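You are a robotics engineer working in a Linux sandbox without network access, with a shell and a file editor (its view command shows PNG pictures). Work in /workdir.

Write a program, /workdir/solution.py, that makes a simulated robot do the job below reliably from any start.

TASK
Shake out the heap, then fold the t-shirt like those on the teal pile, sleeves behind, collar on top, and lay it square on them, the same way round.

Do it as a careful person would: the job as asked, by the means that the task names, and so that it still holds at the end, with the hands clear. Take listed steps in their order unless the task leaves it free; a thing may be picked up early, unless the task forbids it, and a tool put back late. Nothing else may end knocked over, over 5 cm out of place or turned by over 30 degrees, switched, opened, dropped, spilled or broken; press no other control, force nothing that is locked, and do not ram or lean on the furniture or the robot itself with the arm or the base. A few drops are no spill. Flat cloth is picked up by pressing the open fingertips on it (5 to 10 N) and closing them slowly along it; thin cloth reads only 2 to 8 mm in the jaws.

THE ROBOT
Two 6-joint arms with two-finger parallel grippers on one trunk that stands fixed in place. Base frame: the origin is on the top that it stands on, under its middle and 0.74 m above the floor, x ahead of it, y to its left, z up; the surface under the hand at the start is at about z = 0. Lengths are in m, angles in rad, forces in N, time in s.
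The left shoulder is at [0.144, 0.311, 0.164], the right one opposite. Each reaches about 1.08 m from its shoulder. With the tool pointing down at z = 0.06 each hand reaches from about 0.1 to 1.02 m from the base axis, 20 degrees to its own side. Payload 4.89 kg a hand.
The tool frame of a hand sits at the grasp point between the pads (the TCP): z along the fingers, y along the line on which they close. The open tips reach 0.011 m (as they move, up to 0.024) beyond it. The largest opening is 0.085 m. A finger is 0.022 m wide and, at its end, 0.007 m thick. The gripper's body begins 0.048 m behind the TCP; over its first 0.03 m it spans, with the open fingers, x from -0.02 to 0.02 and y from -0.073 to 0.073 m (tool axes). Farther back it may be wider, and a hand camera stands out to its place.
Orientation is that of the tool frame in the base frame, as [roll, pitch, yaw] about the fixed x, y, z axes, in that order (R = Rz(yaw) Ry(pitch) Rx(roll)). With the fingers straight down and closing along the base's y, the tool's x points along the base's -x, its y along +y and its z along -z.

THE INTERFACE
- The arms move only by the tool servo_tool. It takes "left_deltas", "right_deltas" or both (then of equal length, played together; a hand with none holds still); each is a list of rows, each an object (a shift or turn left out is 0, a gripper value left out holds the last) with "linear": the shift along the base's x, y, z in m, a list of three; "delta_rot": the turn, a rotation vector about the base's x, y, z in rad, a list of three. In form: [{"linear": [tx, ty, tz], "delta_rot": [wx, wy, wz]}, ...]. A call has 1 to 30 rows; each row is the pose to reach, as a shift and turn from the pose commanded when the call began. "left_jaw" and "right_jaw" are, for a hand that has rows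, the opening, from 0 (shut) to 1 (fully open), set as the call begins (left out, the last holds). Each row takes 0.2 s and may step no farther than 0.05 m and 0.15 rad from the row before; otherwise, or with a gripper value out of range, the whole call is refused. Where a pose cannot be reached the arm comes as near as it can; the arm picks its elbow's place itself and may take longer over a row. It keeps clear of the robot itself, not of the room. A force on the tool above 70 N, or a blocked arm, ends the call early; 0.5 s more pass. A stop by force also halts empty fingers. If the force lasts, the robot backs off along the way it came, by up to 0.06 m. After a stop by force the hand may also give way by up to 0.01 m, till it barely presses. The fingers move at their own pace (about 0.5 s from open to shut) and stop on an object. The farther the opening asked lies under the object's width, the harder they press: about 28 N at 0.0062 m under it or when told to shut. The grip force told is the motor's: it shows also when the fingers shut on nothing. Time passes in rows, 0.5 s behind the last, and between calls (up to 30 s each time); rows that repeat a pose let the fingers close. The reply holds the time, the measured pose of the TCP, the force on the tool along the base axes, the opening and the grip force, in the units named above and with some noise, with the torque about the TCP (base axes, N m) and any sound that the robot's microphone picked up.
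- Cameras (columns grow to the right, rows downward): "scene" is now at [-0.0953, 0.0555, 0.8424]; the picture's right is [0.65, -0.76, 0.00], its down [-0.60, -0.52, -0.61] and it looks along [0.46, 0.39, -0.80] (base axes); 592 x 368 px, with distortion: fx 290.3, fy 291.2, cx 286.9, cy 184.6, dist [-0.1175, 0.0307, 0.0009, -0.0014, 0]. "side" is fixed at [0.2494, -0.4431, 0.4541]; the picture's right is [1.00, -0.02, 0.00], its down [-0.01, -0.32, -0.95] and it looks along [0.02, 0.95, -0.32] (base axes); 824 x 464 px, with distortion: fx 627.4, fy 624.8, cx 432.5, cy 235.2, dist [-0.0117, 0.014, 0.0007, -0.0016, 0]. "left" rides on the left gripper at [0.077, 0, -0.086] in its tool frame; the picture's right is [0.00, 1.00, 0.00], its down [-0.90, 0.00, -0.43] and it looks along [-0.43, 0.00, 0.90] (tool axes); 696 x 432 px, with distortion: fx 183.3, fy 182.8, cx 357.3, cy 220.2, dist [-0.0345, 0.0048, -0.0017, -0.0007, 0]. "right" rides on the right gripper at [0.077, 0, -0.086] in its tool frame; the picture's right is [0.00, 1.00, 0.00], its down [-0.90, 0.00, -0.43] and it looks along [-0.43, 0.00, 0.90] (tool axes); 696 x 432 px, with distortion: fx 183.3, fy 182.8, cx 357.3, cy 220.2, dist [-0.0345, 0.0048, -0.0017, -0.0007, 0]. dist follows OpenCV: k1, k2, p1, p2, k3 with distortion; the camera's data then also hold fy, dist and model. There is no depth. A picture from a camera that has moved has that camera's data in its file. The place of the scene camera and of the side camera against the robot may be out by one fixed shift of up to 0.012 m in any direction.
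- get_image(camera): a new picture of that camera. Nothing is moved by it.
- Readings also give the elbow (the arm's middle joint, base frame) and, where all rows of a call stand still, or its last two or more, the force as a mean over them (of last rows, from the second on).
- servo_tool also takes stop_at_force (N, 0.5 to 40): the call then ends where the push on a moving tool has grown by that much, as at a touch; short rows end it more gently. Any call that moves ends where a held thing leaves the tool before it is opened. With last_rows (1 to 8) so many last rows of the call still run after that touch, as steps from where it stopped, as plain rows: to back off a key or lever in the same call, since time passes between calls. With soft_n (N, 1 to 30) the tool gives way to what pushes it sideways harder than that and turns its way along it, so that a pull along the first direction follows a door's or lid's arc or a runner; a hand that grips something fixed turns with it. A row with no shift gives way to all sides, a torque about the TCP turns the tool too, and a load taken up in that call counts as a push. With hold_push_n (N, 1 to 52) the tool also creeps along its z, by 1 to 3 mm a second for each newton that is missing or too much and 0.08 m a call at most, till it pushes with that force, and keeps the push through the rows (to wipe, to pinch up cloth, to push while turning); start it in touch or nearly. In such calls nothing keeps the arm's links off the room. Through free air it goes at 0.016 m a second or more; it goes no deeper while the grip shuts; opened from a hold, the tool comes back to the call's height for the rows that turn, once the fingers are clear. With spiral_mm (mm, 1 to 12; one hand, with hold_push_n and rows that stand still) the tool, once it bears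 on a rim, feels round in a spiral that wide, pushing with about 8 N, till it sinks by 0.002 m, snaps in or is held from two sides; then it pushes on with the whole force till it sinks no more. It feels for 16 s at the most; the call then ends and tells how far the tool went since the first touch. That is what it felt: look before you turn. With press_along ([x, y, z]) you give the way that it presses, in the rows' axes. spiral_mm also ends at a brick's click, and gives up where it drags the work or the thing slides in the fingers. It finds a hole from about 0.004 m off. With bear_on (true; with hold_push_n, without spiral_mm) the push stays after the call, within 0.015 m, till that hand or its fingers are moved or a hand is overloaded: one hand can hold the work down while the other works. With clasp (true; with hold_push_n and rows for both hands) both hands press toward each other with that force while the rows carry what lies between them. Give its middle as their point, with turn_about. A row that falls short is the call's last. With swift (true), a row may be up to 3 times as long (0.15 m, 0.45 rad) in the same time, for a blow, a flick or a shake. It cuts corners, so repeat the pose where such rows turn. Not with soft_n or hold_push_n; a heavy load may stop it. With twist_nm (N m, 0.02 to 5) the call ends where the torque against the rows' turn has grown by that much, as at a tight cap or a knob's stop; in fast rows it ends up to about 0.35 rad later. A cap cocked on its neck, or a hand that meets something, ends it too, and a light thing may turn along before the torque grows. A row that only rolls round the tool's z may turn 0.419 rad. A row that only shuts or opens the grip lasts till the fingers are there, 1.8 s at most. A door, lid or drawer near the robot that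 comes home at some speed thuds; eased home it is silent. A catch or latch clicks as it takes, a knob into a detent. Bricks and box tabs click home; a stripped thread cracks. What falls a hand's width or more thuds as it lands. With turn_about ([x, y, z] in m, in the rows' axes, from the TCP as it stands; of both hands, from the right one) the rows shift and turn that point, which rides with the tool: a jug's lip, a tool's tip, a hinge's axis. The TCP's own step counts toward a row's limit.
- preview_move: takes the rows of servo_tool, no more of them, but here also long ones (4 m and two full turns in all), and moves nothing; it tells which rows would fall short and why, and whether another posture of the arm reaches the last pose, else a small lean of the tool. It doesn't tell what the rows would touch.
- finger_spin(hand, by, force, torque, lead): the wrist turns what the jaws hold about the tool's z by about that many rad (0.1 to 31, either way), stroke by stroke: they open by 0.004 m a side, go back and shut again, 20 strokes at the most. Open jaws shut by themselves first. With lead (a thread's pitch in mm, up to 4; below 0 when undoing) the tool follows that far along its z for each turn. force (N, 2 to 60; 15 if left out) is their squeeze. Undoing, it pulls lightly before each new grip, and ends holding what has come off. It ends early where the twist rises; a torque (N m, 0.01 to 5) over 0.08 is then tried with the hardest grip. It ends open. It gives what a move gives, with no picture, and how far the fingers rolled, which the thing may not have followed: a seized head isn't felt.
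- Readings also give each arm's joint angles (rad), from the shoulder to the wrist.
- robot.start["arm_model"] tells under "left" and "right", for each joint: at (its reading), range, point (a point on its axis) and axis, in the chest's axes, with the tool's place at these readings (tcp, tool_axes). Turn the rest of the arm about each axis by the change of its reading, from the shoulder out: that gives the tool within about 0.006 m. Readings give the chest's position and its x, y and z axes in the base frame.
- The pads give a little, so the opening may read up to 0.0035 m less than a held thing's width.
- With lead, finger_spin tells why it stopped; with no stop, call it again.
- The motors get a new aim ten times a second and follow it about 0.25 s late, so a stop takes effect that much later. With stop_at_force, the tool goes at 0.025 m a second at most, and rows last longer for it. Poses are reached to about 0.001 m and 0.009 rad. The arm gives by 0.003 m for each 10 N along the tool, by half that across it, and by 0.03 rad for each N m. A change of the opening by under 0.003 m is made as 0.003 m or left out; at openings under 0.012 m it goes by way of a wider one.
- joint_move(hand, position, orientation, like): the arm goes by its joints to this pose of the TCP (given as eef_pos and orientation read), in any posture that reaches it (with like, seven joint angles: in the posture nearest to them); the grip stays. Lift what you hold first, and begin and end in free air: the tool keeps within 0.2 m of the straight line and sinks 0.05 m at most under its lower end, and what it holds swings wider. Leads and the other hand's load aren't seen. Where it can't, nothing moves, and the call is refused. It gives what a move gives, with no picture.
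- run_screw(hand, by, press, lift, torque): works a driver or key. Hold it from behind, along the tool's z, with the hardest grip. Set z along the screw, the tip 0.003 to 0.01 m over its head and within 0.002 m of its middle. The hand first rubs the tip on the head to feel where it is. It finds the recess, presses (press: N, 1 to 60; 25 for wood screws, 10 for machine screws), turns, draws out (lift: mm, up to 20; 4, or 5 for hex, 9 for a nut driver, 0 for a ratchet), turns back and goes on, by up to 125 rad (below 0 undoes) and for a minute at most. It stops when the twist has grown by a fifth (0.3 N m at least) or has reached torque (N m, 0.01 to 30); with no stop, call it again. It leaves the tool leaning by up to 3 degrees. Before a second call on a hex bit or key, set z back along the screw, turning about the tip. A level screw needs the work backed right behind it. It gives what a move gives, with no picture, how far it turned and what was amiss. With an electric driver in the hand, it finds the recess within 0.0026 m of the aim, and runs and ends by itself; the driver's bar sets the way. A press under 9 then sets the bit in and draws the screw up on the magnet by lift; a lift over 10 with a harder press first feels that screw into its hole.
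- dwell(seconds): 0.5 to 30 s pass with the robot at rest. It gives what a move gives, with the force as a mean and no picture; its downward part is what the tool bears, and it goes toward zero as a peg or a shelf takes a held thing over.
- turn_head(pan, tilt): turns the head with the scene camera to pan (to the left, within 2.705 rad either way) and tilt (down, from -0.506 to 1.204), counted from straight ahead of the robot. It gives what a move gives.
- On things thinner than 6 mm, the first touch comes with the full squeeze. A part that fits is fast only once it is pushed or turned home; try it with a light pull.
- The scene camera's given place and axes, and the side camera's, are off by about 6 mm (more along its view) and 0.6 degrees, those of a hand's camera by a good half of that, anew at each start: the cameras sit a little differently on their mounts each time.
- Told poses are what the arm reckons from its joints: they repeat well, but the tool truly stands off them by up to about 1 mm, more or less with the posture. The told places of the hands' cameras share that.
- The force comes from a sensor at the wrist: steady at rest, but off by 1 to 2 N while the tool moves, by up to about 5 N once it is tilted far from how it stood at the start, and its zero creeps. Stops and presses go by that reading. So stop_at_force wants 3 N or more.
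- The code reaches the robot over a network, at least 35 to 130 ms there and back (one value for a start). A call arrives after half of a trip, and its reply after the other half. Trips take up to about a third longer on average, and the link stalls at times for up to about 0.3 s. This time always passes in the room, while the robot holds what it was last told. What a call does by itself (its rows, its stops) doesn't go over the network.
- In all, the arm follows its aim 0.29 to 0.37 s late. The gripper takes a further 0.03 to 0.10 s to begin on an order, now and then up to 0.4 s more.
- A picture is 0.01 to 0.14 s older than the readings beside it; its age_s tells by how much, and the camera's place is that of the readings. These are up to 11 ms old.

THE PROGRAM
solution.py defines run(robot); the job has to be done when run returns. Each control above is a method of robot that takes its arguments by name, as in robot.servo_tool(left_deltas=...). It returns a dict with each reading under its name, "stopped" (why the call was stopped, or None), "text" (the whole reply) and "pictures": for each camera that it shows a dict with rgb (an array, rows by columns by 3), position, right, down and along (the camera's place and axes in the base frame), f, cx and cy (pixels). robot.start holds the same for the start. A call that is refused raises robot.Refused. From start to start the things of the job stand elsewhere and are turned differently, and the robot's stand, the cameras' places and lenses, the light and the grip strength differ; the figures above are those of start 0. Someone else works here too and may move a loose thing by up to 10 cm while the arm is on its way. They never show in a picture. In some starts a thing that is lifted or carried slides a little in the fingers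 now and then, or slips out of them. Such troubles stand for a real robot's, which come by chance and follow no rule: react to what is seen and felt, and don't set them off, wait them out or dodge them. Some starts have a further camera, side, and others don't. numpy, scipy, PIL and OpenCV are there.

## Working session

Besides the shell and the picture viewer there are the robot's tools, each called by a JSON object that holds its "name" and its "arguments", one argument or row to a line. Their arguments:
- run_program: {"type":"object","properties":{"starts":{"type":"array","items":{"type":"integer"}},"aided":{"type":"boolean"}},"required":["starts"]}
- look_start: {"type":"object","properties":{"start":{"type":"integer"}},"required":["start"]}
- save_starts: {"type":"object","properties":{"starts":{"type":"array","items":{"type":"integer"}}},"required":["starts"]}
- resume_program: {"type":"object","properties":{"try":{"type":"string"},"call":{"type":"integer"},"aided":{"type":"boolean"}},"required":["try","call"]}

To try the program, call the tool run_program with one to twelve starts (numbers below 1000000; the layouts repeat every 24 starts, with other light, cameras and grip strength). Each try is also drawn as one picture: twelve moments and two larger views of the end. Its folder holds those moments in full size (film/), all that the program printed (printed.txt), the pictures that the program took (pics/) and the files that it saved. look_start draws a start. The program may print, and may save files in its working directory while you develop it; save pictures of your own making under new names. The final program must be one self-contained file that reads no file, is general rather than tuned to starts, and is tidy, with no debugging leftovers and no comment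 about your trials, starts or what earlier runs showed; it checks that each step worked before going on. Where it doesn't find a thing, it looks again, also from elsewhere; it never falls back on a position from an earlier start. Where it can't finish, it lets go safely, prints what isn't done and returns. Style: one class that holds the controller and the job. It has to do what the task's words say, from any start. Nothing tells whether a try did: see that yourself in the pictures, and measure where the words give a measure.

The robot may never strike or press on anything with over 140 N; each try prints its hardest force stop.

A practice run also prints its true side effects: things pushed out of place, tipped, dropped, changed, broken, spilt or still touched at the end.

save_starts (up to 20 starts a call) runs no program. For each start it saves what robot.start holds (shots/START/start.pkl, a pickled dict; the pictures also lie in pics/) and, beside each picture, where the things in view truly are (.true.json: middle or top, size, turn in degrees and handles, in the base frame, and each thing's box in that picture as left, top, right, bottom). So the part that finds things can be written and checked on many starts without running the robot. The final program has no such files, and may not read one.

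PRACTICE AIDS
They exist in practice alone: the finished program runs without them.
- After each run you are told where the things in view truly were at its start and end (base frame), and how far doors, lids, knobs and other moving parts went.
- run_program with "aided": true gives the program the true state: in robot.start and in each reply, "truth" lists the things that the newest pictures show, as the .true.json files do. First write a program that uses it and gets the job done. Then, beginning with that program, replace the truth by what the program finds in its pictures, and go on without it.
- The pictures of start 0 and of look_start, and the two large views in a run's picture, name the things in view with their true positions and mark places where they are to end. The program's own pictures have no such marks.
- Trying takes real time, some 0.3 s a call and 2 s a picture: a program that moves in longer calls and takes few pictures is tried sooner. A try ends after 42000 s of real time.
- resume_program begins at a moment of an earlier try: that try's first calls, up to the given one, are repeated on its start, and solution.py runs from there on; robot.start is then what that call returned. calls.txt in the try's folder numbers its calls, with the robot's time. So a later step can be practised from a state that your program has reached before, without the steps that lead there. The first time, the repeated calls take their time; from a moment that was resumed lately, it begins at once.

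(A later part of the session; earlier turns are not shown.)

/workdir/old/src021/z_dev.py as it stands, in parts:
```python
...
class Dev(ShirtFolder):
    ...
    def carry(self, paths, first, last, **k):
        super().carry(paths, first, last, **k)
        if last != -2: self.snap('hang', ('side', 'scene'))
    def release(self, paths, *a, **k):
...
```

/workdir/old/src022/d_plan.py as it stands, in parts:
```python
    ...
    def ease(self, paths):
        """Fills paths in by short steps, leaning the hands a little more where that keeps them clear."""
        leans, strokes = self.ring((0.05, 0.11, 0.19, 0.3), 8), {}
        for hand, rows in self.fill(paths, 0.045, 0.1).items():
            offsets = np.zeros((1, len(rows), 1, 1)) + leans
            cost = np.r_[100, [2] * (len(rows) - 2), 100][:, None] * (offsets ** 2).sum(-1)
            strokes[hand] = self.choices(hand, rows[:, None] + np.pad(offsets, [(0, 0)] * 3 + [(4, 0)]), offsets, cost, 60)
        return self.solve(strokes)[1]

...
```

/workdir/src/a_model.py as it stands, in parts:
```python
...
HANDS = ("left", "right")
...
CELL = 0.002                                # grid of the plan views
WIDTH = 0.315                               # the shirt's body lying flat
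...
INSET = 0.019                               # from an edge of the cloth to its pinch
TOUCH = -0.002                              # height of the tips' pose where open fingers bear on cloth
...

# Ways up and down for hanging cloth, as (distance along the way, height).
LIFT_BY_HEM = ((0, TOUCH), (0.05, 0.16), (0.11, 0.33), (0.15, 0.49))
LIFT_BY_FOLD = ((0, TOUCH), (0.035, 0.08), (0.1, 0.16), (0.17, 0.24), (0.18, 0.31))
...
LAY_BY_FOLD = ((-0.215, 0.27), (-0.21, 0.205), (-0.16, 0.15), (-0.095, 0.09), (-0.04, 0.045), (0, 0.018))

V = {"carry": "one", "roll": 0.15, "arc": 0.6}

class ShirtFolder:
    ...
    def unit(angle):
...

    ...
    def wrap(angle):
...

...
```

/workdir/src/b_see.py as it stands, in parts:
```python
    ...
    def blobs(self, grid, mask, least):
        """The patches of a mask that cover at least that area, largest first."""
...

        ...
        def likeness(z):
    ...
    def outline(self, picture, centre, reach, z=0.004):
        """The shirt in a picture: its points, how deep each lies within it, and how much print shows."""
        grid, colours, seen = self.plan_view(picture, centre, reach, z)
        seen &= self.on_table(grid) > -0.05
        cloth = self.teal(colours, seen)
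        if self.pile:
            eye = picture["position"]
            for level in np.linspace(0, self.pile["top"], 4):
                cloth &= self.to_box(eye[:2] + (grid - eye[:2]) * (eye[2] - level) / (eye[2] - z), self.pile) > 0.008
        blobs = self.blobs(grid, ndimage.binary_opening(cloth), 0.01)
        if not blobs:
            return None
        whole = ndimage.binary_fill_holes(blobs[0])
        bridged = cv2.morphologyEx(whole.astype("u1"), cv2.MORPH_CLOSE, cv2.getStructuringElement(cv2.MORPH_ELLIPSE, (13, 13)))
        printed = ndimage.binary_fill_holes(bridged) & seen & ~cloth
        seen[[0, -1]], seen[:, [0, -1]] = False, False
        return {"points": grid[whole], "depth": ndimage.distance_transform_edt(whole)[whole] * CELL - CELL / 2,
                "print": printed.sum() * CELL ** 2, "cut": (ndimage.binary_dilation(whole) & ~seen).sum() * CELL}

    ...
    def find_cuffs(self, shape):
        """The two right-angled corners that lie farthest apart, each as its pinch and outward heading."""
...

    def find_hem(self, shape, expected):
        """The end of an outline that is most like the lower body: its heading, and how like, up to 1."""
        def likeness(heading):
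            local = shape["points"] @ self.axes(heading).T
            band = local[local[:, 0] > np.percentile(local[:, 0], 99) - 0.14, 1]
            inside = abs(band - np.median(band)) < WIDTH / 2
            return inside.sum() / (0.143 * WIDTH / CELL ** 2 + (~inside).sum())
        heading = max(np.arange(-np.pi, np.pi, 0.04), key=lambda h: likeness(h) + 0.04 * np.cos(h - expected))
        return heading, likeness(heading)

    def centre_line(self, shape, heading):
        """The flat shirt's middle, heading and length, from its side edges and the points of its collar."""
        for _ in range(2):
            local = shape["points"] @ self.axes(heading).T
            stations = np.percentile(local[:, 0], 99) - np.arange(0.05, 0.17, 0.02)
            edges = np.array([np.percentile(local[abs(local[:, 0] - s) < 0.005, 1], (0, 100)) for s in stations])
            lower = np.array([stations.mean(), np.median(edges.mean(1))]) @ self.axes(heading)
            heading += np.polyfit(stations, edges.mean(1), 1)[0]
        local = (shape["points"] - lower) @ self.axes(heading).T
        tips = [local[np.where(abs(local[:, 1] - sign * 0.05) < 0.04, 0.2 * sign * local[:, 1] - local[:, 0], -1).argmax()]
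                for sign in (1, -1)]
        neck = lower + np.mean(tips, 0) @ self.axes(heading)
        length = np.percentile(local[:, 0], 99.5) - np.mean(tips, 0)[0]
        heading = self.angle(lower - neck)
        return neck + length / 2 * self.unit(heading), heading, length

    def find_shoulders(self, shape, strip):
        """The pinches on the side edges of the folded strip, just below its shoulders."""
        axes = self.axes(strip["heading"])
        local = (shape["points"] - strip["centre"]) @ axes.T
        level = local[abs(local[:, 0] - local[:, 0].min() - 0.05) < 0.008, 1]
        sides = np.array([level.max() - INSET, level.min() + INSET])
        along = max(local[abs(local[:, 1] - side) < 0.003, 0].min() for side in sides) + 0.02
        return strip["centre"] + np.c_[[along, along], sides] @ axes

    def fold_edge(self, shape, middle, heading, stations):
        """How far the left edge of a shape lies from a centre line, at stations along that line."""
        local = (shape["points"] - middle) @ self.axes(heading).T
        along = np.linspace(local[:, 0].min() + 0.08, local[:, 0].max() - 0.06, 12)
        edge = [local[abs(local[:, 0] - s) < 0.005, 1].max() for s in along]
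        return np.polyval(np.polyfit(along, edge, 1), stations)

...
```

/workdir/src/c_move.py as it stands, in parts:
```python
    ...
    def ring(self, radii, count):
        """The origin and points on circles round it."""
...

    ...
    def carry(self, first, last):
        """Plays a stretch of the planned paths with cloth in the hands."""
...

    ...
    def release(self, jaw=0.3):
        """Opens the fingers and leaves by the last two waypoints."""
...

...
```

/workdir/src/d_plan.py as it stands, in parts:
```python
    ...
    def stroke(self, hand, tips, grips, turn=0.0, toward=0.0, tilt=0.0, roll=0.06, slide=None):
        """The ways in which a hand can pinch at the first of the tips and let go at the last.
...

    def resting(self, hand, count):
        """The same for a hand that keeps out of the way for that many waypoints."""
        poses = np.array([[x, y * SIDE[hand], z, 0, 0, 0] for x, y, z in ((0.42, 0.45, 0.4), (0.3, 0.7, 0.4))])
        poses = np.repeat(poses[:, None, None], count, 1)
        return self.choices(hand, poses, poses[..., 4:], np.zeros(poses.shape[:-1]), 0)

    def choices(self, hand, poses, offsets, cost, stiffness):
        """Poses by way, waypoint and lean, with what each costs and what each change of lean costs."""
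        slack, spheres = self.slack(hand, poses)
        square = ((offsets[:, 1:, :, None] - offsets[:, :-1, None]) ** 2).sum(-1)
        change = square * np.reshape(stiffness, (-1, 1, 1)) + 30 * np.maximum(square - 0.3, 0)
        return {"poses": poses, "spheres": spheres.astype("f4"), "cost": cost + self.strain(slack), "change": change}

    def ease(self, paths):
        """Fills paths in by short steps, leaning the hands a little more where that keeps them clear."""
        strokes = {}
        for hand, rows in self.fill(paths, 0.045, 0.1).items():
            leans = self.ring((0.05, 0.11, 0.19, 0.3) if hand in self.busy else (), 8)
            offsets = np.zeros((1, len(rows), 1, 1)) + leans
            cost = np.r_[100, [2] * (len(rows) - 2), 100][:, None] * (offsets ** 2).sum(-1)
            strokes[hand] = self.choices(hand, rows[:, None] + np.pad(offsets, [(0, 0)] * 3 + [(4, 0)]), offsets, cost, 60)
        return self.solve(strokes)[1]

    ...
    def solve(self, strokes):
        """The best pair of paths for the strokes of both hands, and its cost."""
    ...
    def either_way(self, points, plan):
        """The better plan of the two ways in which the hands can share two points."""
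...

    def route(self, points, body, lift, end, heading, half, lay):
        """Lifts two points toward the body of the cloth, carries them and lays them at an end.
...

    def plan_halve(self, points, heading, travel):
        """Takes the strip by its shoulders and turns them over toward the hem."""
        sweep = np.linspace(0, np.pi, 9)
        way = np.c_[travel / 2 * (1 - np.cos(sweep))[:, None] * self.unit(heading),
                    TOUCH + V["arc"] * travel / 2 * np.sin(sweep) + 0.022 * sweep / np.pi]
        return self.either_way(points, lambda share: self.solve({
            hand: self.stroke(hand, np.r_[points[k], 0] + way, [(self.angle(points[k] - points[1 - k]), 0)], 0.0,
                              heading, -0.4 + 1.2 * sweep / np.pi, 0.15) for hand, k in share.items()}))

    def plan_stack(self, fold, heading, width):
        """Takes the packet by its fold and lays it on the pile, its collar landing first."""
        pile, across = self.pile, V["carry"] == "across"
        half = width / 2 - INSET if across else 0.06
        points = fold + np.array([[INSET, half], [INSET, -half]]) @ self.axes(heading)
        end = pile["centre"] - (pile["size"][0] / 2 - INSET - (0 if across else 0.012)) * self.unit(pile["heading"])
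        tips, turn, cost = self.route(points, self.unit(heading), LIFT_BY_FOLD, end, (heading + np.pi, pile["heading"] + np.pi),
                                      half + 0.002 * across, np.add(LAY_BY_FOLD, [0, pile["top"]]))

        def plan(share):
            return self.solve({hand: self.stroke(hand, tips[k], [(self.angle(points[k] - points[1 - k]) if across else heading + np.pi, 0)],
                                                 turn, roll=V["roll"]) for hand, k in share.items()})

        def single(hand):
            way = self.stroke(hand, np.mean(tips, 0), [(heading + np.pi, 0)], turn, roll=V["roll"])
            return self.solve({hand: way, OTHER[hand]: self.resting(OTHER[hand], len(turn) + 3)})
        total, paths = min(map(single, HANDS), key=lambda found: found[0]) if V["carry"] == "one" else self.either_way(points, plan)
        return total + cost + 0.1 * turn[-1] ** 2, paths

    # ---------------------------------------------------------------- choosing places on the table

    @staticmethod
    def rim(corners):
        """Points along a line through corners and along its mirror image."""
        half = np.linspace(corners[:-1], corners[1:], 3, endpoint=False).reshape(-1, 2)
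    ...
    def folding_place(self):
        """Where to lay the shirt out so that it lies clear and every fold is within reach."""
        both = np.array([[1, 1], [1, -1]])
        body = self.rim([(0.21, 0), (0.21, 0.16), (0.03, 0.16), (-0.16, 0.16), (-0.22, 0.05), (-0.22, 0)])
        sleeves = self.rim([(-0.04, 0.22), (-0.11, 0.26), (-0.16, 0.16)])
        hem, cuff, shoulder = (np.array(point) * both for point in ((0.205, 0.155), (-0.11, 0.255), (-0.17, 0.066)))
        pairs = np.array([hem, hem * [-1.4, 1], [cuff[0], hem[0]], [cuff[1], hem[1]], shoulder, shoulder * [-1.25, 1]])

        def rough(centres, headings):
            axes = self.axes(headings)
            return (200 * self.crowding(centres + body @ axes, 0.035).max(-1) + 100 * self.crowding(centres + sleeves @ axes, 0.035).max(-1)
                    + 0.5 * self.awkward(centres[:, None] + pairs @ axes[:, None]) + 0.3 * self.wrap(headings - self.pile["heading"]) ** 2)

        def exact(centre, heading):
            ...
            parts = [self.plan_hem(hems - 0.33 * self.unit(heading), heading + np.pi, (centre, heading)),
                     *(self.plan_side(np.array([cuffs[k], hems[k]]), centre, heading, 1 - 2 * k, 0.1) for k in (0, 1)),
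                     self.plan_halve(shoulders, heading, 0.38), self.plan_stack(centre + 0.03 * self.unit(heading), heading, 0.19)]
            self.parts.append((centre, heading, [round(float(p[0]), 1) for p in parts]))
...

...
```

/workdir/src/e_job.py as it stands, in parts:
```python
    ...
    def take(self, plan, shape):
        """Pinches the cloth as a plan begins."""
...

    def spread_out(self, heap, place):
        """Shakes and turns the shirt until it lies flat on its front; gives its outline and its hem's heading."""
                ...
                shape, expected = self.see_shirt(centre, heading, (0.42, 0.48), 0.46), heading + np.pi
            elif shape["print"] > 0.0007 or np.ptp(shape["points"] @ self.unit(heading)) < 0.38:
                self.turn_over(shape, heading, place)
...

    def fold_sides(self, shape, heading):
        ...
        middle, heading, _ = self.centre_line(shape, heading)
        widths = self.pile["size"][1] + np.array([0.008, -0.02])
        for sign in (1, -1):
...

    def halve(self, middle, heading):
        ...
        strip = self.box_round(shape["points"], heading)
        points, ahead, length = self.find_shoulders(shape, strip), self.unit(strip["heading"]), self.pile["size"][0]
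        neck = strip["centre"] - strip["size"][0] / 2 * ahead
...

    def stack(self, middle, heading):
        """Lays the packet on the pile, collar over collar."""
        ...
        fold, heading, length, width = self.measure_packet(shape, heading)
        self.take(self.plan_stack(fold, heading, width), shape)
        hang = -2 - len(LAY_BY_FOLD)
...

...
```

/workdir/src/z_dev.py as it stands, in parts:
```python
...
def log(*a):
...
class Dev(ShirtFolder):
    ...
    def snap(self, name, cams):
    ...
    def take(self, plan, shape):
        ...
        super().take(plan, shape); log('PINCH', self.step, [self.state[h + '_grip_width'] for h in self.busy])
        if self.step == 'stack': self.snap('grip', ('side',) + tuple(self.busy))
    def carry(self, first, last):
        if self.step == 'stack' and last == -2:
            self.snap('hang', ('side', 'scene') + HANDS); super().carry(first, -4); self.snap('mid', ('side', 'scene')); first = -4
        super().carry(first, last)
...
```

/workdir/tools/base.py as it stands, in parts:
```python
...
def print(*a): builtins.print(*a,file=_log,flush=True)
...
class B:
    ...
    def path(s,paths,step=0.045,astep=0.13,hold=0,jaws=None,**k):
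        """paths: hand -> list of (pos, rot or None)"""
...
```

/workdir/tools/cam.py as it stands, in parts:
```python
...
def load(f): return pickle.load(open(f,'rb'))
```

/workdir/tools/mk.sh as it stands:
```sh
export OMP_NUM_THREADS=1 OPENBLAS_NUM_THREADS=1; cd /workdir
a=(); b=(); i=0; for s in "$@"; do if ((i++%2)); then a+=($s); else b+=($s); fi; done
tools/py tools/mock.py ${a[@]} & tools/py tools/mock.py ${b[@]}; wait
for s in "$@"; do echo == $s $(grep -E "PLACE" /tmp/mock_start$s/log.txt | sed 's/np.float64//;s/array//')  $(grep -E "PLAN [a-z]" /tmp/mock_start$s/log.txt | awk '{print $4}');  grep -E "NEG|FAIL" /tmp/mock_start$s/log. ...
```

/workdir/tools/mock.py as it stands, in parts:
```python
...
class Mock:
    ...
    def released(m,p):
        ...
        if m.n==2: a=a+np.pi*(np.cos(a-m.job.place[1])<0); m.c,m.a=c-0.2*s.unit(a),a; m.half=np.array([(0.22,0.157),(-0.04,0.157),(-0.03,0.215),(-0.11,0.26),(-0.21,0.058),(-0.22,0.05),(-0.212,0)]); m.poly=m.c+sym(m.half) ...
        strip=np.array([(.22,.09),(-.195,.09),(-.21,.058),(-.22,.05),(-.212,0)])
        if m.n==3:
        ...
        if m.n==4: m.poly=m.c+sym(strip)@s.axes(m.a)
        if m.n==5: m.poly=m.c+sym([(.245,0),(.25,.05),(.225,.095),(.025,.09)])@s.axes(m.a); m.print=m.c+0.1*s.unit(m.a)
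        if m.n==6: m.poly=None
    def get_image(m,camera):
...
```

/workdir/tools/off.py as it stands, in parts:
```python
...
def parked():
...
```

View /workdir/view/a.png

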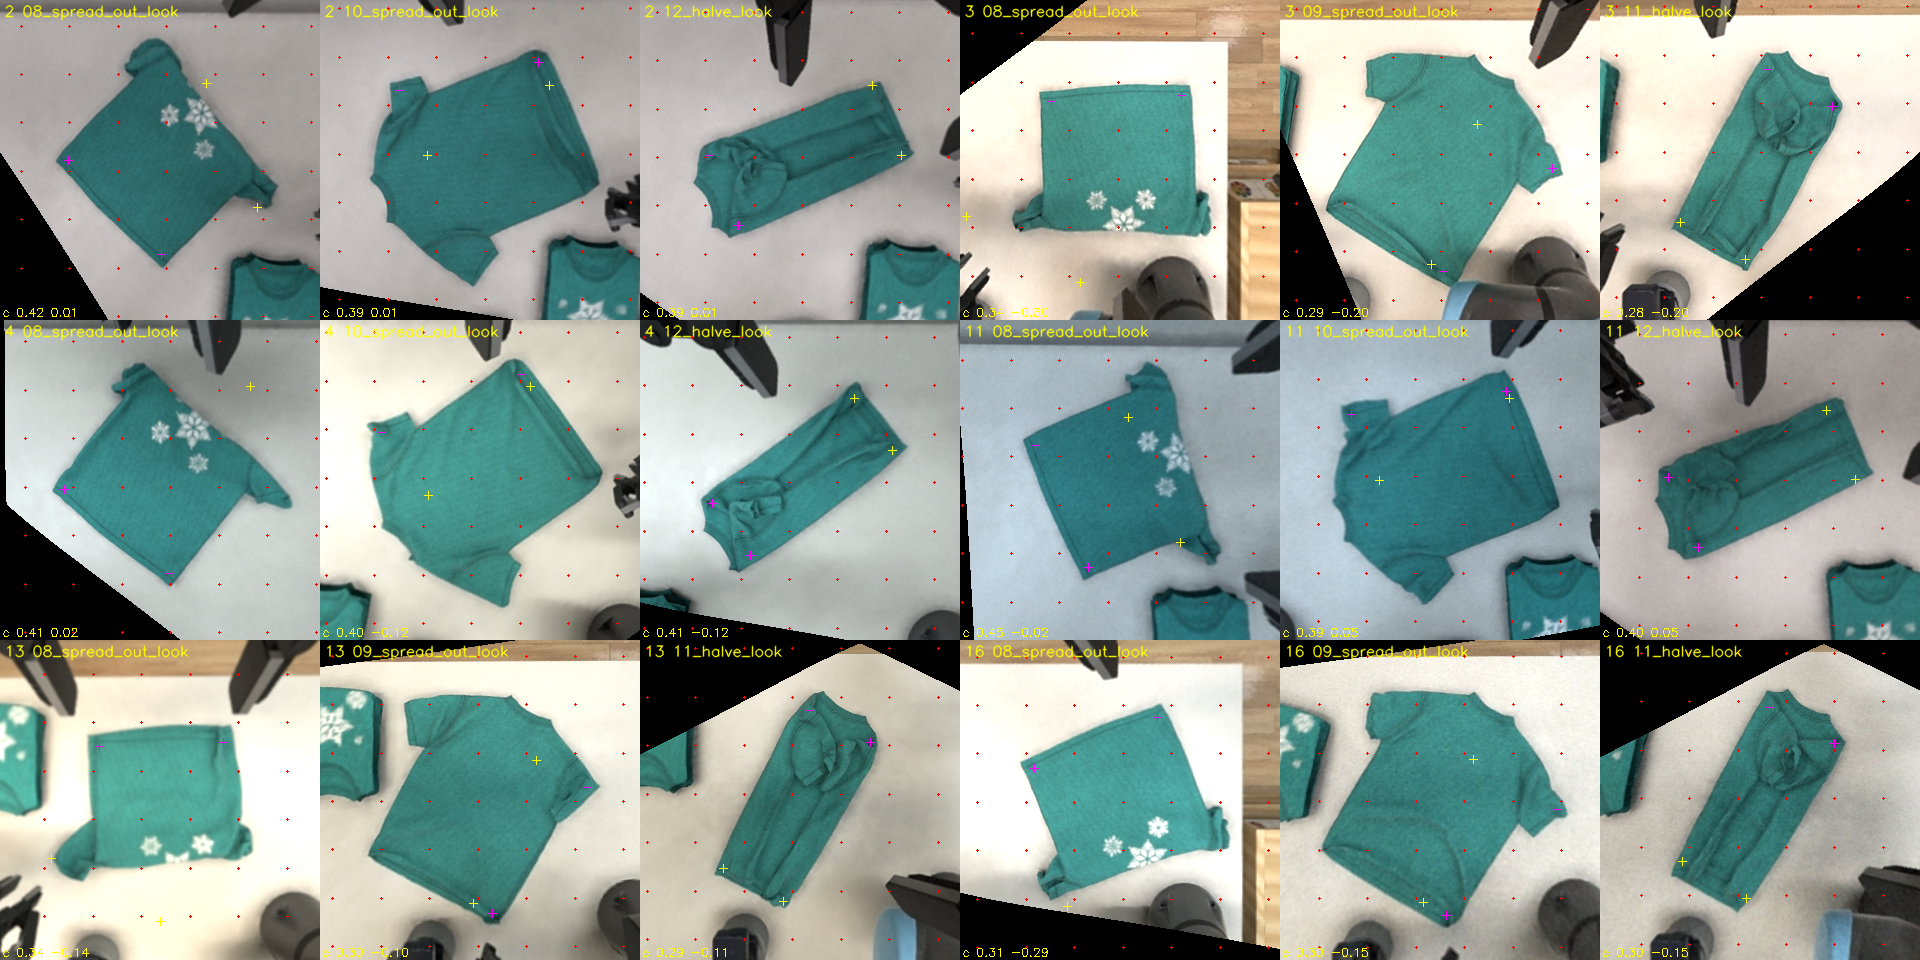

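```bash
cd /workdir
python3 - <<'E'
import re
def sub(f,a,b):
    t=open(f).read(); assert a in t,(f,a); open(f,'w').write(t.replace(a,b))
def cut(f,start,end,new):
    t=open(f).read(); i=t.index(start); j=t.index(end,i) if end else len(t); open(f,'w').write(t[:i]+new+t[j:])
sub('src/a_model.py','V = {"carry": "one", "roll": 0.15, "arc": 0.6}','V = {"carry": "fold", "strip": 0.16, "half": 0.055}')
sub('src/a_model.py','''# Ways up and down''','''# Half of the flat shirt's outline, as (distance from the collar, distance from the centre line).
PATTERN = np.array([(0.008, 0), (0, 0.047), (0.115, 0.255), (0.185, 0.205), (0.175, 0.157), (0.44, 0.157), (0.44, 0)])

# Ways up and down''')
sub('src/b_see.py','''        whole = ndimage.binary_fill_holes(blobs[0])
        bridged = cv2.morphologyEx(whole.astype("u1"), cv2.MORPH_CLOSE, cv2.getStructuringElement(cv2.MORPH_ELLIPSE, (13, 13)))
        printed = ndimage.binary_fill_holes(bridged) & seen & ~cloth
''','''        bridged = cv2.morphologyEx(blobs[0].astype("u1"), cv2.MORPH_CLOSE, cv2.getStructuringElement(cv2.MORPH_ELLIPSE, (13, 13)))
        whole = ndimage.binary_fill_holes(bridged)
        printed = whole & seen & ~cloth
''')
cut('src/b_see.py','    def find_shoulders','    def fold_edge','''    def flatness(self, shape, neck, heading):
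        """The area that an outline lacks of the flat shirt's trunk or has beyond the shirt, and its shorter sleeve's reach."""
        local = (shape["points"] - neck) @ self.axes(heading).T
        cells = np.clip(np.round(local / CELL).astype(int) + 200, 0, 499)
        found, pattern = np.zeros((2, 500, 500), "u1")
        found[cells[:, 0], cells[:, 1]] = 1
        for sign in (1, -1):
            cv2.fillPoly(pattern, [np.round(PATTERN * [1, sign] / CELL + 200).astype("i4")[:, ::-1]], 1)
        trunk = pattern & (abs(np.arange(500) - 200) * CELL < WIDTH / 2)
        lacking = ndimage.binary_erosion(trunk, iterations=8) & ~ndimage.binary_dilation(found)
        beyond = found & ~ndimage.binary_dilation(pattern, iterations=10)
        return (lacking.sum() + beyond.sum()) * CELL ** 2, min(local[:, 1].max(), -local[:, 1].min())

    def find_end(self, shape, strip, sign):
        """Two pinches side by side at an end of the folded strip."""
        axes = self.axes(strip["heading"])
        local = (shape["points"] - strip["centre"]) @ axes.T * [sign, 1]
        level = local[abs(local[:, 0] - local[:, 0].max() + 0.06) < 0.008, 1]
        sides = (level.max() + level.min()) / 2 + np.array([1, -1]) * (np.ptp(level) / 2 - 0.025)
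        along = min(local[abs(local[:, 1] - side) < 0.003, 0].max() for side in sides) - INSET
        return strip["centre"] + np.c_[[sign * along] * 2, sides] @ axes

''')
cut('src/d_plan.py','    def plan_halve','    # ---------------------------------------------------------------- choosing','''    def plan_halve(self, points, heading, travel):
        """Takes the strip by one end and turns that over, toward a heading, onto the other."""
        sweep = np.linspace(0, np.pi, 9)
        way = np.c_[travel / 2 * (1 - np.cos(sweep))[:, None] * self.unit(heading),
                    TOUCH + 0.35 * travel * np.sin(sweep) + 0.022 * sweep / np.pi]
        return self.either_way(points, lambda share: self.solve({
            hand: self.stroke(hand, np.r_[points[k], 0] + way, [(heading + np.pi, 0)], slide=np.r_[0.05 * self.unit(heading), -0.004])
            for hand, k in share.items()}))

    def plan_stack(self, fold, heading, length, width):
        """Takes the packet by its fold and lays it on the pile, its collar landing first."""
        pile, mode = self.pile, V["carry"]
        lay, slide = np.add(LAY_BY_FOLD, [0, pile["top"]]), None
        if mode == "collar":
            half = width / 2 - INSET
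            points = fold + np.array([[length - 0.048, half], [length - 0.048, -half]]) @ self.axes(heading)
            end = pile["centre"] + (length / 2 - 0.048) * self.unit(pile["heading"])
            tips, turn, cost = self.route(points, -self.unit(heading), LIFT_BY_FOLD, end, (heading, pile["heading"]), half - 0.002, lay * [0.9, 1])
            grips = [heading + np.pi / 2, heading - np.pi / 2]
        else:
            half = V["half"]
            points = fold + np.array([[INSET, half], [INSET, -half]]) @ self.axes(heading)
            end = pile["centre"] - (pile["size"][0] / 2 - (0.036 if mode == "fold" else 0.03)) * self.unit(pile["heading"])
            tips, turn, cost = self.route(points, self.unit(heading), LIFT_BY_FOLD, end,
                                          (heading + np.pi * (mode == "fold"), pile["heading"] + np.pi), half, lay)
            grips = [heading + np.pi] * 2
            if mode == "flip":
                slide = np.r_[-0.04 * self.unit(pile["heading"]), 0]
        total, paths = self.either_way(points, lambda share: self.solve({
            hand: self.stroke(hand, tips[k], [(grips[k], 0)], turn, roll=0.15, slide=slide) for hand, k in share.items()}))
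        return total + cost + 0.1 * turn[-1] ** 2, paths

''')
sub('src/d_plan.py','(-0.17, 0.066)))','(-0.185, 0.055)))')
sub('src/d_plan.py','''                     self.plan_halve(shoulders, heading, 0.38), self.plan_stack(centre + 0.03 * self.unit(heading), heading, 0.19)]''',
'''                     *((self.plan_halve(shoulders + 0.385 * self.unit(heading), heading + np.pi, 0.36),
                        self.plan_stack(centre - 0.02 * self.unit(heading), heading + np.pi, 0.23, 0.19)) if V["carry"] == "flip" else
                       (self.plan_halve(shoulders, heading, 0.39), self.plan_stack(centre + 0.04 * self.unit(heading), heading, 0.23, 0.19)))]''')
sub('src/d_plan.py','heading, 1 - 2 * k, 0.1) for','heading, 1 - 2 * k, V["strip"] / 2 + 0.015) for')
cut('src/d_plan.py','    def resting','    def choices','')
sub('src/d_plan.py','self.ring((0.05, 0.11, 0.19, 0.3) if hand in self.busy else (), 8)','self.ring((0.05, 0.11, 0.19, 0.3), 8)')
sub('src/e_job.py','widths = self.pile["size"][1] + np.array([0.008, -0.02])','widths = V["strip"] + np.array([0, -0.008])')
cut('src/e_job.py','        points, ahead, length = self.find_shoulders','    def stack','''        sign = 1 if V["carry"] == "flip" else -1
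        points, ahead, length = self.find_end(shape, strip, sign), self.unit(strip["heading"]), self.pile["size"][0]
        neck = strip["centre"] - strip["size"][0] / 2 * ahead
        heading = strip["heading"] + np.pi * (sign > 0)
        self.take(self.plan_halve(points, heading, 2 * abs(length + 0.008 - (points[0] - neck) @ ahead)), shape)
        self.carry(2, -2)
        self.release()
        return neck + length * ahead + (length / 2 + 0.03) * self.unit(heading), heading

''')
sub('src/e_job.py','self.plan_stack(fold, heading, width)','self.plan_stack(fold, heading, length, width)')
sub('src/b_see.py','''        heading = max(np.arange(-np.pi, np.pi, 0.04), key=lambda h: likeness(h) + 0.04 * np.cos(h - expected))
''','''        heading = max(np.arange(-np.pi, np.pi, 0.04), key=lambda h: likeness(h) + 0.12 * (np.cos(h - expected) > 0.85))
''')
E
cat > /tmp/flat.py <<'E'
import sys; sys.path.insert(0,'/workdir/tools')
from off import *
import re
s=parked(); s.table=[(np.array([1.,0]),9,False)]
for d in sorted(glob.glob('/workdir/runs/02[23]*')):
    t=open(d+'/log.txt').read(); m=re.search(r'PLACE \(array\(\[ *(\S+) *, *(\S+) *\]\), np.float64\((\S+)\)',t)
    if not m: continue
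    x,y,h=map(float,m.groups()); fs=sorted(glob.glob(d+'/[0-9][0-9]_spread_out_look.pkl'))
    p=load(fs[0])[0]; s.pile=p['pile']; sh=s.outline(p,p['position'][:2],0.35); cf=np.array([c for c,_ in s.find_cuffs(sh)]); mk=np.array([q for k,q in p.get('marks',[]) if k==0])
    o='%s cuffs moved %s |'%(d[-11:],np.round(np.linalg.norm(cf[:,None]-mk,axis=-1).min(1),3))
    for f in fs[1:2]+fs[-1:]:
        p=load(f)[0]; sh=s.outline(p,p['position'][:2],0.5)
        hd,lk=s.find_hem(sh,h+(np.pi if f==fs[1] else 0)); o+=' like %.2f dh %.2f print %.4f'%(lk,s.wrap(hd-h),sh['print'])
        try: mid,hd,L=s.centre_line(sh,hd); o+=' L %.3f off %.4f sleeve %.3f |'%(L,*s.flatness(sh,mid-L/2*s.unit(hd),hd))
        except Exception as e: o+=' ERR |'
    print(o)
E
tools/py /tmp/flat.py
```

```text
Traceback (most recent call last):
  File "/tmp/flat.py", line 8, in <module>
    x,y,h=map(float,m.groups()); fs=sorted(glob.glob(d+'/[0-9][0-9]_spread_out_look.pkl'))
    ^^^^^
ValueError: could not convert string to float: '0.130899693899571)'
```

```bash
cd /workdir; sed -i 's/np.float64\\((\\S+)\\)/np.float64\\(([^)]+)\\)/' /tmp/flat.py; tools/py /tmp/flat.py
```

```text
/022_start0 cuffs moved [0.    0.001] | like 0.98 dh 3.01 print 0.0018 L 0.301 off 0.0427 sleeve 0.162 | like 0.99 dh 0.01 print 0.0001 L 0.397 off 0.0072 sleeve 0.203 |
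022_start11 cuffs moved [0.    0.001] | like 0.94 dh 2.60 print 0.0019 L 0.292 off 0.0432 sleeve 0.173 | like 0.99 dh 0.03 print 0.0001 L 0.391 off 0.0099 sleeve 0.195 |Traceback (most recent call last):
  File "/tmp/flat.py", line 13, in <module>
    hd,lk=s.find_hem(sh,h+(np.pi if f==fs[1] else 0)); o+=' like %.2f dh %.2f print %.4f'%(lk,s.wrap(hd-h),sh['print'])
                                       ~~^^^
IndexError: list index out of range
```

```bash
cd /workdir; sed -i 's/    p=load(fs\[0\])\[0\]; s.pile/    if len(fs)<3: continue\n    p=load(fs[0])[0]; s.pile/' /tmp/flat.py; tools/py /tmp/flat.py
```

```text
/022_start0 cuffs moved [0.    0.001] | like 0.98 dh 3.01 print 0.0018 L 0.301 off 0.0427 sleeve 0.162 | like 0.99 dh 0.01 print 0.0001 L 0.397 off 0.0072 sleeve 0.203 |
022_start11 cuffs moved [0.    0.001] | like 0.94 dh 2.60 print 0.0019 L 0.292 off 0.0432 sleeve 0.173 | like 0.99 dh 0.03 print 0.0001 L 0.391 off 0.0099 sleeve 0.195 |
022_start16 cuffs moved [0.001 0.   ] | like 0.96 dh -1.64 print 0.0015 L 0.295 off 0.0388 sleeve 0.152 | like 1.00 dh -0.08 print 0.0001 L 0.430 off 0.0000 sleeve 0.208 |
022_start17 cuffs moved [0. 0.] | like 0.99 dh 2.60 print 0.0021 L 0.292 off 0.0456 sleeve 0.223 | like 1.00 dh -0.04 print 0.0001 L 0.429 off 0.0000 sleeve 0.231 |
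/022_start2 cuffs moved [0.001 0.   ] | like 0.99 dh 2.99 print 0.0021 L 0.296 off 0.0436 sleeve 0.212 | like 1.00 dh 0.03 print 0.0001 L 0.397 off 0.0074 sleeve 0.190 |
022_start20 cuffs moved [0.    0.001] | like 0.99 dh -3.03 print 0.0021 L 0.289 off 0.0458 sleeve 0.191 | like 0.99 dh 0.01 print 0.0002 L 0.409 off 0.0037 sleeve 0.194 |
/022_start3 cuffs moved [0. 0.] | like 0.96 dh -1.96 print 0.0019 L 0.300 off 0.0405 sleeve 0.154 | like 0.99 dh 0.00 print 0.0001 L 0.393 off 0.0080 sleeve 0.188 |
/022_start4 cuffs moved [0.001 0.   ] | like 0.99 dh -2.87 print 0.0023 L 0.304 off 0.0398 sleeve 0.159 | like 0.99 dh -0.03 print 0.0001 L 0.410 off 0.0029 sleeve 0.230 |
/022_start5 cuffs moved [0.002 0.001] | like 0.99 dh -2.42 print 0.0020 L 0.299 off 0.0401 sleeve 0.174 | like 0.96 dh -0.06 print 0.0003 L 0.395 off 0.0077 sleeve 0.201 |
/022_start7 cuffs moved [0. 0.] | like 0.90 dh -2.60 print 0.0005 L 0.256 off 0.0499 sleeve 0.163 | like 0.98 dh -2.48 print 0.0004 L 0.254 off 0.0540 sleeve 0.163 |
/023_start0 cuffs moved [0.001 0.002] | like 0.83 dh 2.83 print 0.0020 L 0.284 off 0.0498 sleeve 0.167 | like 0.90 dh -0.18 print 0.0001 L 0.370 off 0.0248 sleeve 0.181 |
023_start11 cuffs moved [0. 0.] | like 0.99 dh -3.13 print 0.0023 L 0.306 off 0.0407 sleeve 0.197 | like 0.98 dh -0.00 print 0.0002 L 0.437 off 0.0001 sleeve 0.213 |
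023_start12 cuffs moved [0.001 0.001] | like 0.99 dh 3.09 print 0.0022 L 0.298 off 0.0435 sleeve 0.207 | like 0.92 dh -0.44 print 0.0001 L 0.457 off 0.0191 sleeve 0.154 |
023_start13 cuffs moved [0. 0.] | like 0.95 dh -2.60 print 0.0023 L 0.276 off 0.0495 sleeve 0.166 | like 0.99 dh 0.04 print 0.0001 L 0.425 off 0.0000 sleeve 0.201 |
023_start16 cuffs moved [0.001 0.   ] | like 0.92 dh 2.60 print 0.0025 L 0.416 off 0.0283 sleeve 0.156 | like 0.99 dh 0.00 print 0.0002 L 0.443 off 0.0000 sleeve 0.224 |
023_start17 cuffs moved [0. 0.] | like 0.99 dh 2.89 print 0.0022 L 0.300 off 0.0424 sleeve 0.205 | like 1.00 dh 0.01 print 0.0001 L 0.437 off 0.0000 sleeve 0.196 |
/023_start2 cuffs moved [0.001 0.   ] | like 0.99 dh -2.77 print 0.0023 L 0.305 off 0.0410 sleeve 0.195 | like 0.99 dh -0.00 print 0.0001 L 0.436 off 0.0000 sleeve 0.210 |
023_start20 cuffs moved [0. 0.] | like 0.99 dh -2.81 print 0.0023 L 0.304 off 0.0418 sleeve 0.196 | like 0.97 dh 0.04 print 0.0001 L 0.441 off 0.0000 sleeve 0.235 |
/023_start3 cuffs moved [0. 0.] | like 0.98 dh -2.60 print 0.0022 L 0.299 off 0.0422 sleeve 0.184 | like 0.99 dh 0.00 print 0.0001 L 0.432 off 0.0000 sleeve 0.230 |
/023_start4 cuffs moved [0. 0.] | like 0.99 dh -2.91 print 0.0025 L 0.317 off 0.0382 sleeve 0.190 | like 0.98 dh -0.03 print 0.0001 L 0.428 off 0.0000 sleeve 0.229 |
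/023_start5 cuffs moved [0.001 0.   ] | like 0.99 dh -2.82 print 0.0024 L 0.301 off 0.0413 sleeve 0.197 | like 1.00 dh -0.02 print 0.0001 L 0.440 off 0.0000 sleeve 0.208 |
/023_start7 cuffs moved [0. 0.] | like 0.99 dh 3.10 print 0.0025 L 0.295 off 0.0447 sleeve 0.181 | like 1.00 dh -0.02 print 0.0001 L 0.428 off 0.0006 sleeve 0.159 |
```

```bash
cd /workdir; cat > tools/ed.py <<'E'
def sub(f,a,b):
    f='/workdir/src/'+f; t=open(f).read(); assert t.count(a)==1,(f,a,t.count(a)); open(f,'w').write(t.replace(a,b))
def cut(f,start,end,new):
    f='/workdir/src/'+f; t=open(f).read(); i=t.index(start); j=t.index(end,i) if end else len(t); open(f,'w').write(t[:i]+new+t[j:])
E
cd tools; python3 - <<'E'
from ed import *
cut('b_see.py','        heading = max(np.arange(-np.pi, np.pi, 0.04), key=lambda h: likeness(h)','    def centre_line','''        headings = np.arange(-np.pi, np.pi, 0.04)
        scores = np.array([likeness(heading) for heading in headings])
        peaks = scores == ndimage.maximum_filter1d(scores, 15, mode="wrap")
        best = np.where(peaks, scores + 0.1 * np.cos(headings - expected), -1).argmax()
        return headings[best], scores[best]

''')
sub('e_job.py','''            elif shape["print"] > 0.0007 or np.ptp(shape["points"] @ self.unit(heading)) < 0.38:''','''            elif not self.lies_flat(shape, heading):''')
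sub('e_job.py','''    def spread_out(self, heap, place):''','''    def lies_flat(self, shape, heading):
        """Whether the shirt lies on its front with its trunk flat and both sleeves out."""
        if shape["print"] > 0.0007 or np.ptp(shape["points"] @ self.unit(heading)) < 0.38:
            return False
        middle, heading, length = self.centre_line(shape, heading)
        amiss, sleeve = self.flatness(shape, middle - length / 2 * self.unit(heading), heading)
        return amiss < 0.004 and sleeve > 0.15

    def spread_out(self, heap, place):''')
sub('z_dev.py',"    def find_hem(","    def flatness(self, *a):\n        r = super().flatness(*a); log('AMISS', r); return r\n    def find_hem(")
sub('z_dev.py',"            self.snap('hang', ('side', 'scene') + HANDS); super().carry(first, -4); self.snap('mid', ('side', 'scene')); first = -4","            self.snap('hang', ('side', 'scene'))")
sub('z_dev.py',"        if self.step == 'stack': self.snap('grip', ('side',) + tuple(self.busy))\n","")
E
cd ..; cat > src/zz_var.py <<'E'
STARTS = {2: ('fold', .16, .055), 17: ('fold', .15, .045), 3: ('fold', .165, .055), 4: ('fold', .15, .055),
          11: ('flip', .16, .055), 0: ('flip', .15, .045), 16: ('flip', .165, .055), 12: ('flip', .15, .055),
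          20: ('collar', .18, .055), 1: ('collar', .18, .055), 13: ('collar', .18, .055), 9: ('collar', .18, .055)}
LIMIT = {'shake_out': 70, 'turn_over': 100}
def variant(n):
    V.update(zip(('carry', 'strip', 'half'), STARTS.get(n, STARTS[2])))
    log('VARIANT', V)
E
python3 - <<'E'
t=open('/workdir/tools/mock.py').read()
t=t.replace("if m.n==5: m.poly=m.c+sym([(.245,0),(.25,.05),(.225,.095),(.025,.09)])@s.axes(m.a); m.print=m.c+0.1*s.unit(m.a)","""if m.n==5:
            sg=np.sign((c-m.c)@s.unit(m.a)); m.poly=m.c+sym([(.245,0),(.25,.05),(.225,.085),(.025,.085)])@s.axes(m.a)*sg; m.print=m.c+0.1*s.unit(m.a)*sg""")
t=t.replace("strip=np.array([(.22,.09),(-.195,.09),","strip=np.array([(.22,.08),(-.2,.08),")
open('/workdir/tools/mock.py','w').write(t)
E
time bash tools/mk.sh 2 17 3 4 11 0 16 12 20 1 13 9
```

```text
2 t 124.7 cpu 28 released 6 {}
17 t 131.3 cpu 31 released 6 {}
3 t 133.9 cpu 30 released 6 {}
4 t 133.9 cpu 37 released 6 {}
11 t 126.3 cpu 32 released 6 {('shake_out', 'work'): -0.006}
0 t 135.3 cpu 36 released 6 {}
16 t 134.1 cpu 36 released 6 {}
12 t 129.5 cpu 31 released 6 {}
20 t 127.5 cpu 13 released 6 {('shake_out', 'work'): -0.003}
1 t 133.1 cpu 22 released 6 {('shake_out', 'work'): -0.003}
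13 t 136.3 cpu 19 released 6 {}
9 t 135.3 cpu 30 released 6 {('fold_sides', 'free'): -0.002}
== 2 PLACE (([0.36, 0.04]), (-0.9162978572970255)) 0.5 0.1 0.1 0.5 1.9 4.7
== 17 PLACE (([0.4, 0. ]), (-1.0471975511966)) 1.0 0.1 0.1 0.1 1.4 5.9
== 3 PLACE (([ 0.32, -0.16]), (2.6179938779914878)) 0.9 1.8 4.2 0.3 4.3 3.4
== 4 PLACE (([0.42, 0. ]), (-1.1780972450961746)) 3.5 0.5 0.2 0.1 1.5 7.5
== 11 PLACE (([0.44, 0.14]), (1.1780972450961675)) 1.5 0.5 0.1 0.5 1.7 5.9
== 0 PLACE (([0.34, 0.06]), (-1.3089969389957492)) 3.2 0.8 0.2 0.0 2.0 6.1
== 16 PLACE (([ 0.3 , -0.16]), (2.6179938779914878)) 1.6 2.4 3.4 0.6 3.5 3.0
== 12 PLACE (([0.4 , 0.12]), (1.047197551196593)) 0.4 0.2 0.8 0.1 1.7 5.2
== 20 PLACE (([0.42, 0.02]), (-1.1780972450961746)) 2.3 0.4 0.1 0.1 1.5 3.1
== 1 PLACE (([0.38, 0.06]), (-1.3089969389957492)) 3.1 0.7 0.1 0.0 2.5 2.4
== 13 PLACE (([ 0.32, -0.16]), (2.6179938779914878)) 1.2 1.7 3.8 0.2 4.5 2.4
== 9 PLACE (([ 0.3, -0.2]), (2.7488935718910623)) 1.1 3.0 6.5 0.4 7.8 5.4
real	3m7.273s
user	4m57.008s
sys	0m44.565s
```

```bash
cd /workdir; for s in 2 17 11 16 20; do grep -A2 -E "PLAN (halve|stack)" /tmp/mock_start$s/log.txt | grep -v "^--" | cut -c1-170; done
```

```text
PLAN halve cost 1.9 apart 0.017
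PLAN   left slack 0.022 [ 0.279  0.237 -0.001 -2.487  0.111  0.06 ] [ 0.547 -0.113  0.02  -2.487  0.105  0.189] spin 0 leans 0.13 0.22
PLAN   right slack 0.027 [ 0.192  0.17   0.002  0.654 -0.334 -0.181] [ 0.46  -0.18   0.02   0.654 -0.334 -0.249] spin 0 leans 0.38 0.42
PLAN stack cost 4.7 apart 0.020
PLAN   left slack 0.004 [ 0.426  0.044  0.003 -2.487  0.107  0.271] [ 0.037 -0.149  0.06  -1.67   0.332  0.496] spin 47 leans 0.29 0.60
PLAN   right slack 0.002 [ 0.339 -0.023  0.003  0.655 -0.29  -0.033] [ 0.026 -0.259  0.06   1.471 -0.446  0.312] spin 47 leans 0.29 0.54
PLAN halve cost 1.4 apart 0.021
PLAN   left slack 0.034 [ 0.346  0.205  0.001 -2.619  0.187  0.177] [ 0.565 -0.175  0.02  -2.619 -0.03   0.252] spin 0 leans 0.26 0.25
PLAN   right slack 0.040 [ 0.25   0.15   0.001  0.523 -0.247 -0.073] [ 0.469 -0.23   0.02   0.523 -0.327 -0.245] spin 0 leans 0.26 0.41
PLAN stack cost 5.9 apart 0.005
PLAN   left slack 0.008 [ 0.458 -0.01   0.005 -2.619  0.25   0.317] [ 0.031 -0.163  0.06  -1.608  0.331  0.486] spin 58 leans 0.40 0.59
PLAN   right slack 0.008 [ 0.38  -0.055  0.005  0.523 -0.4   -0.057] [ 0.027 -0.253  0.06   1.534 -0.447  0.303] spin 58 leans 0.40 0.54
PLAN halve cost 1.7 apart 0.021
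PLAN   left slack 0.022 [ 0.462  0.337  0.002 -0.392 -0.324  0.199] [ 0.328  0.013  0.02  -0.392 -0.274  0.352] spin 0 leans 0.38 0.45
PLAN   right slack 0.015 [ 0.565  0.295 -0.001  2.75   0.138  0.008] [ 0.431 -0.029  0.02   2.75   0.164 -0.086] spin 0 leans 0.14 0.19
PLAN stack cost 5.9 apart 0.003
PLAN   left slack 0.019 [ 0.469  0.067  0.006 -0.387  0.52  -0.05 ] [ 0.042 -0.236  0.06  -1.504  0.83   0.01 ] spin -64 leans 0.52 0.83
PLAN   right slack 0.018 [ 0.367  0.109  0.006  2.755 -0.406  0.328] [ 0.035 -0.126  0.06   1.637 -0.27   0.01 ] spin -64 leans 0.52 0.27
PLAN halve cost 3.5 apart 0.012
PLAN   left slack 0.017 [ 0.163 -0.017  0.002 -2.093  0.135  0.355] [ 0.467 -0.192  0.02  -2.093  0.245  0.327] spin 0 leans 0.38 0.41
PLAN   right slack 0.002 [ 0.108 -0.113 -0.001  1.049 -0.114 -0.078] [ 0.412 -0.288  0.02   1.049 -0.252  0.03 ] spin 0 leans 0.14 0.25
PLAN stack cost 3.0 apart 0.018
PLAN   left slack 0.024 [ 0.376 -0.14   0.006 -2.095  0.12   0.508] [ 0.462  0.207  0.06  -1.811 -0.004  0.177] spin 16 leans 0.52 0.18
PLAN   right slack 0.019 [ 0.321 -0.236  0.001  1.047 -0.13   0.075] [ 0.436  0.1    0.06   1.331 -0.146 -0.384] spin 16 leans 0.15 0.41
PLAN halve cost 1.5 apart 0.022
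PLAN   left slack 0.030 [ 0.393  0.23   0.001 -2.748  0.208  0.151] [ 0.561 -0.173  0.02  -2.748 -0.023  0.255] spin 0 leans 0.26 0.26
PLAN   right slack 0.039 [ 0.29   0.188  0.001  0.394 -0.254 -0.041] [ 0.458 -0.216  0.02   0.394 -0.32  -0.242] spin 0 leans 0.26 0.40
PLAN stack cost 3.1 apart 0.011
PLAN   left slack 0.035 [ 0.552 -0.132  0.001 -1.184  0.139  0.057] [ 0.207 -0.147  0.06  -0.405  0.356  0.435] spin 45 leans 0.15 0.56
PLAN   right slack 0.016 [ 0.432 -0.181  0.001 -1.184 -0.139 -0.057] [ 0.157 -0.262  0.06  -0.405 -0.059  0.282] spin 45 leans 0.15 0.29
```

```bash
cd /workdir; cat src/*.py > solution.py; cp -r src old/src024
```

```text
(no output)
```

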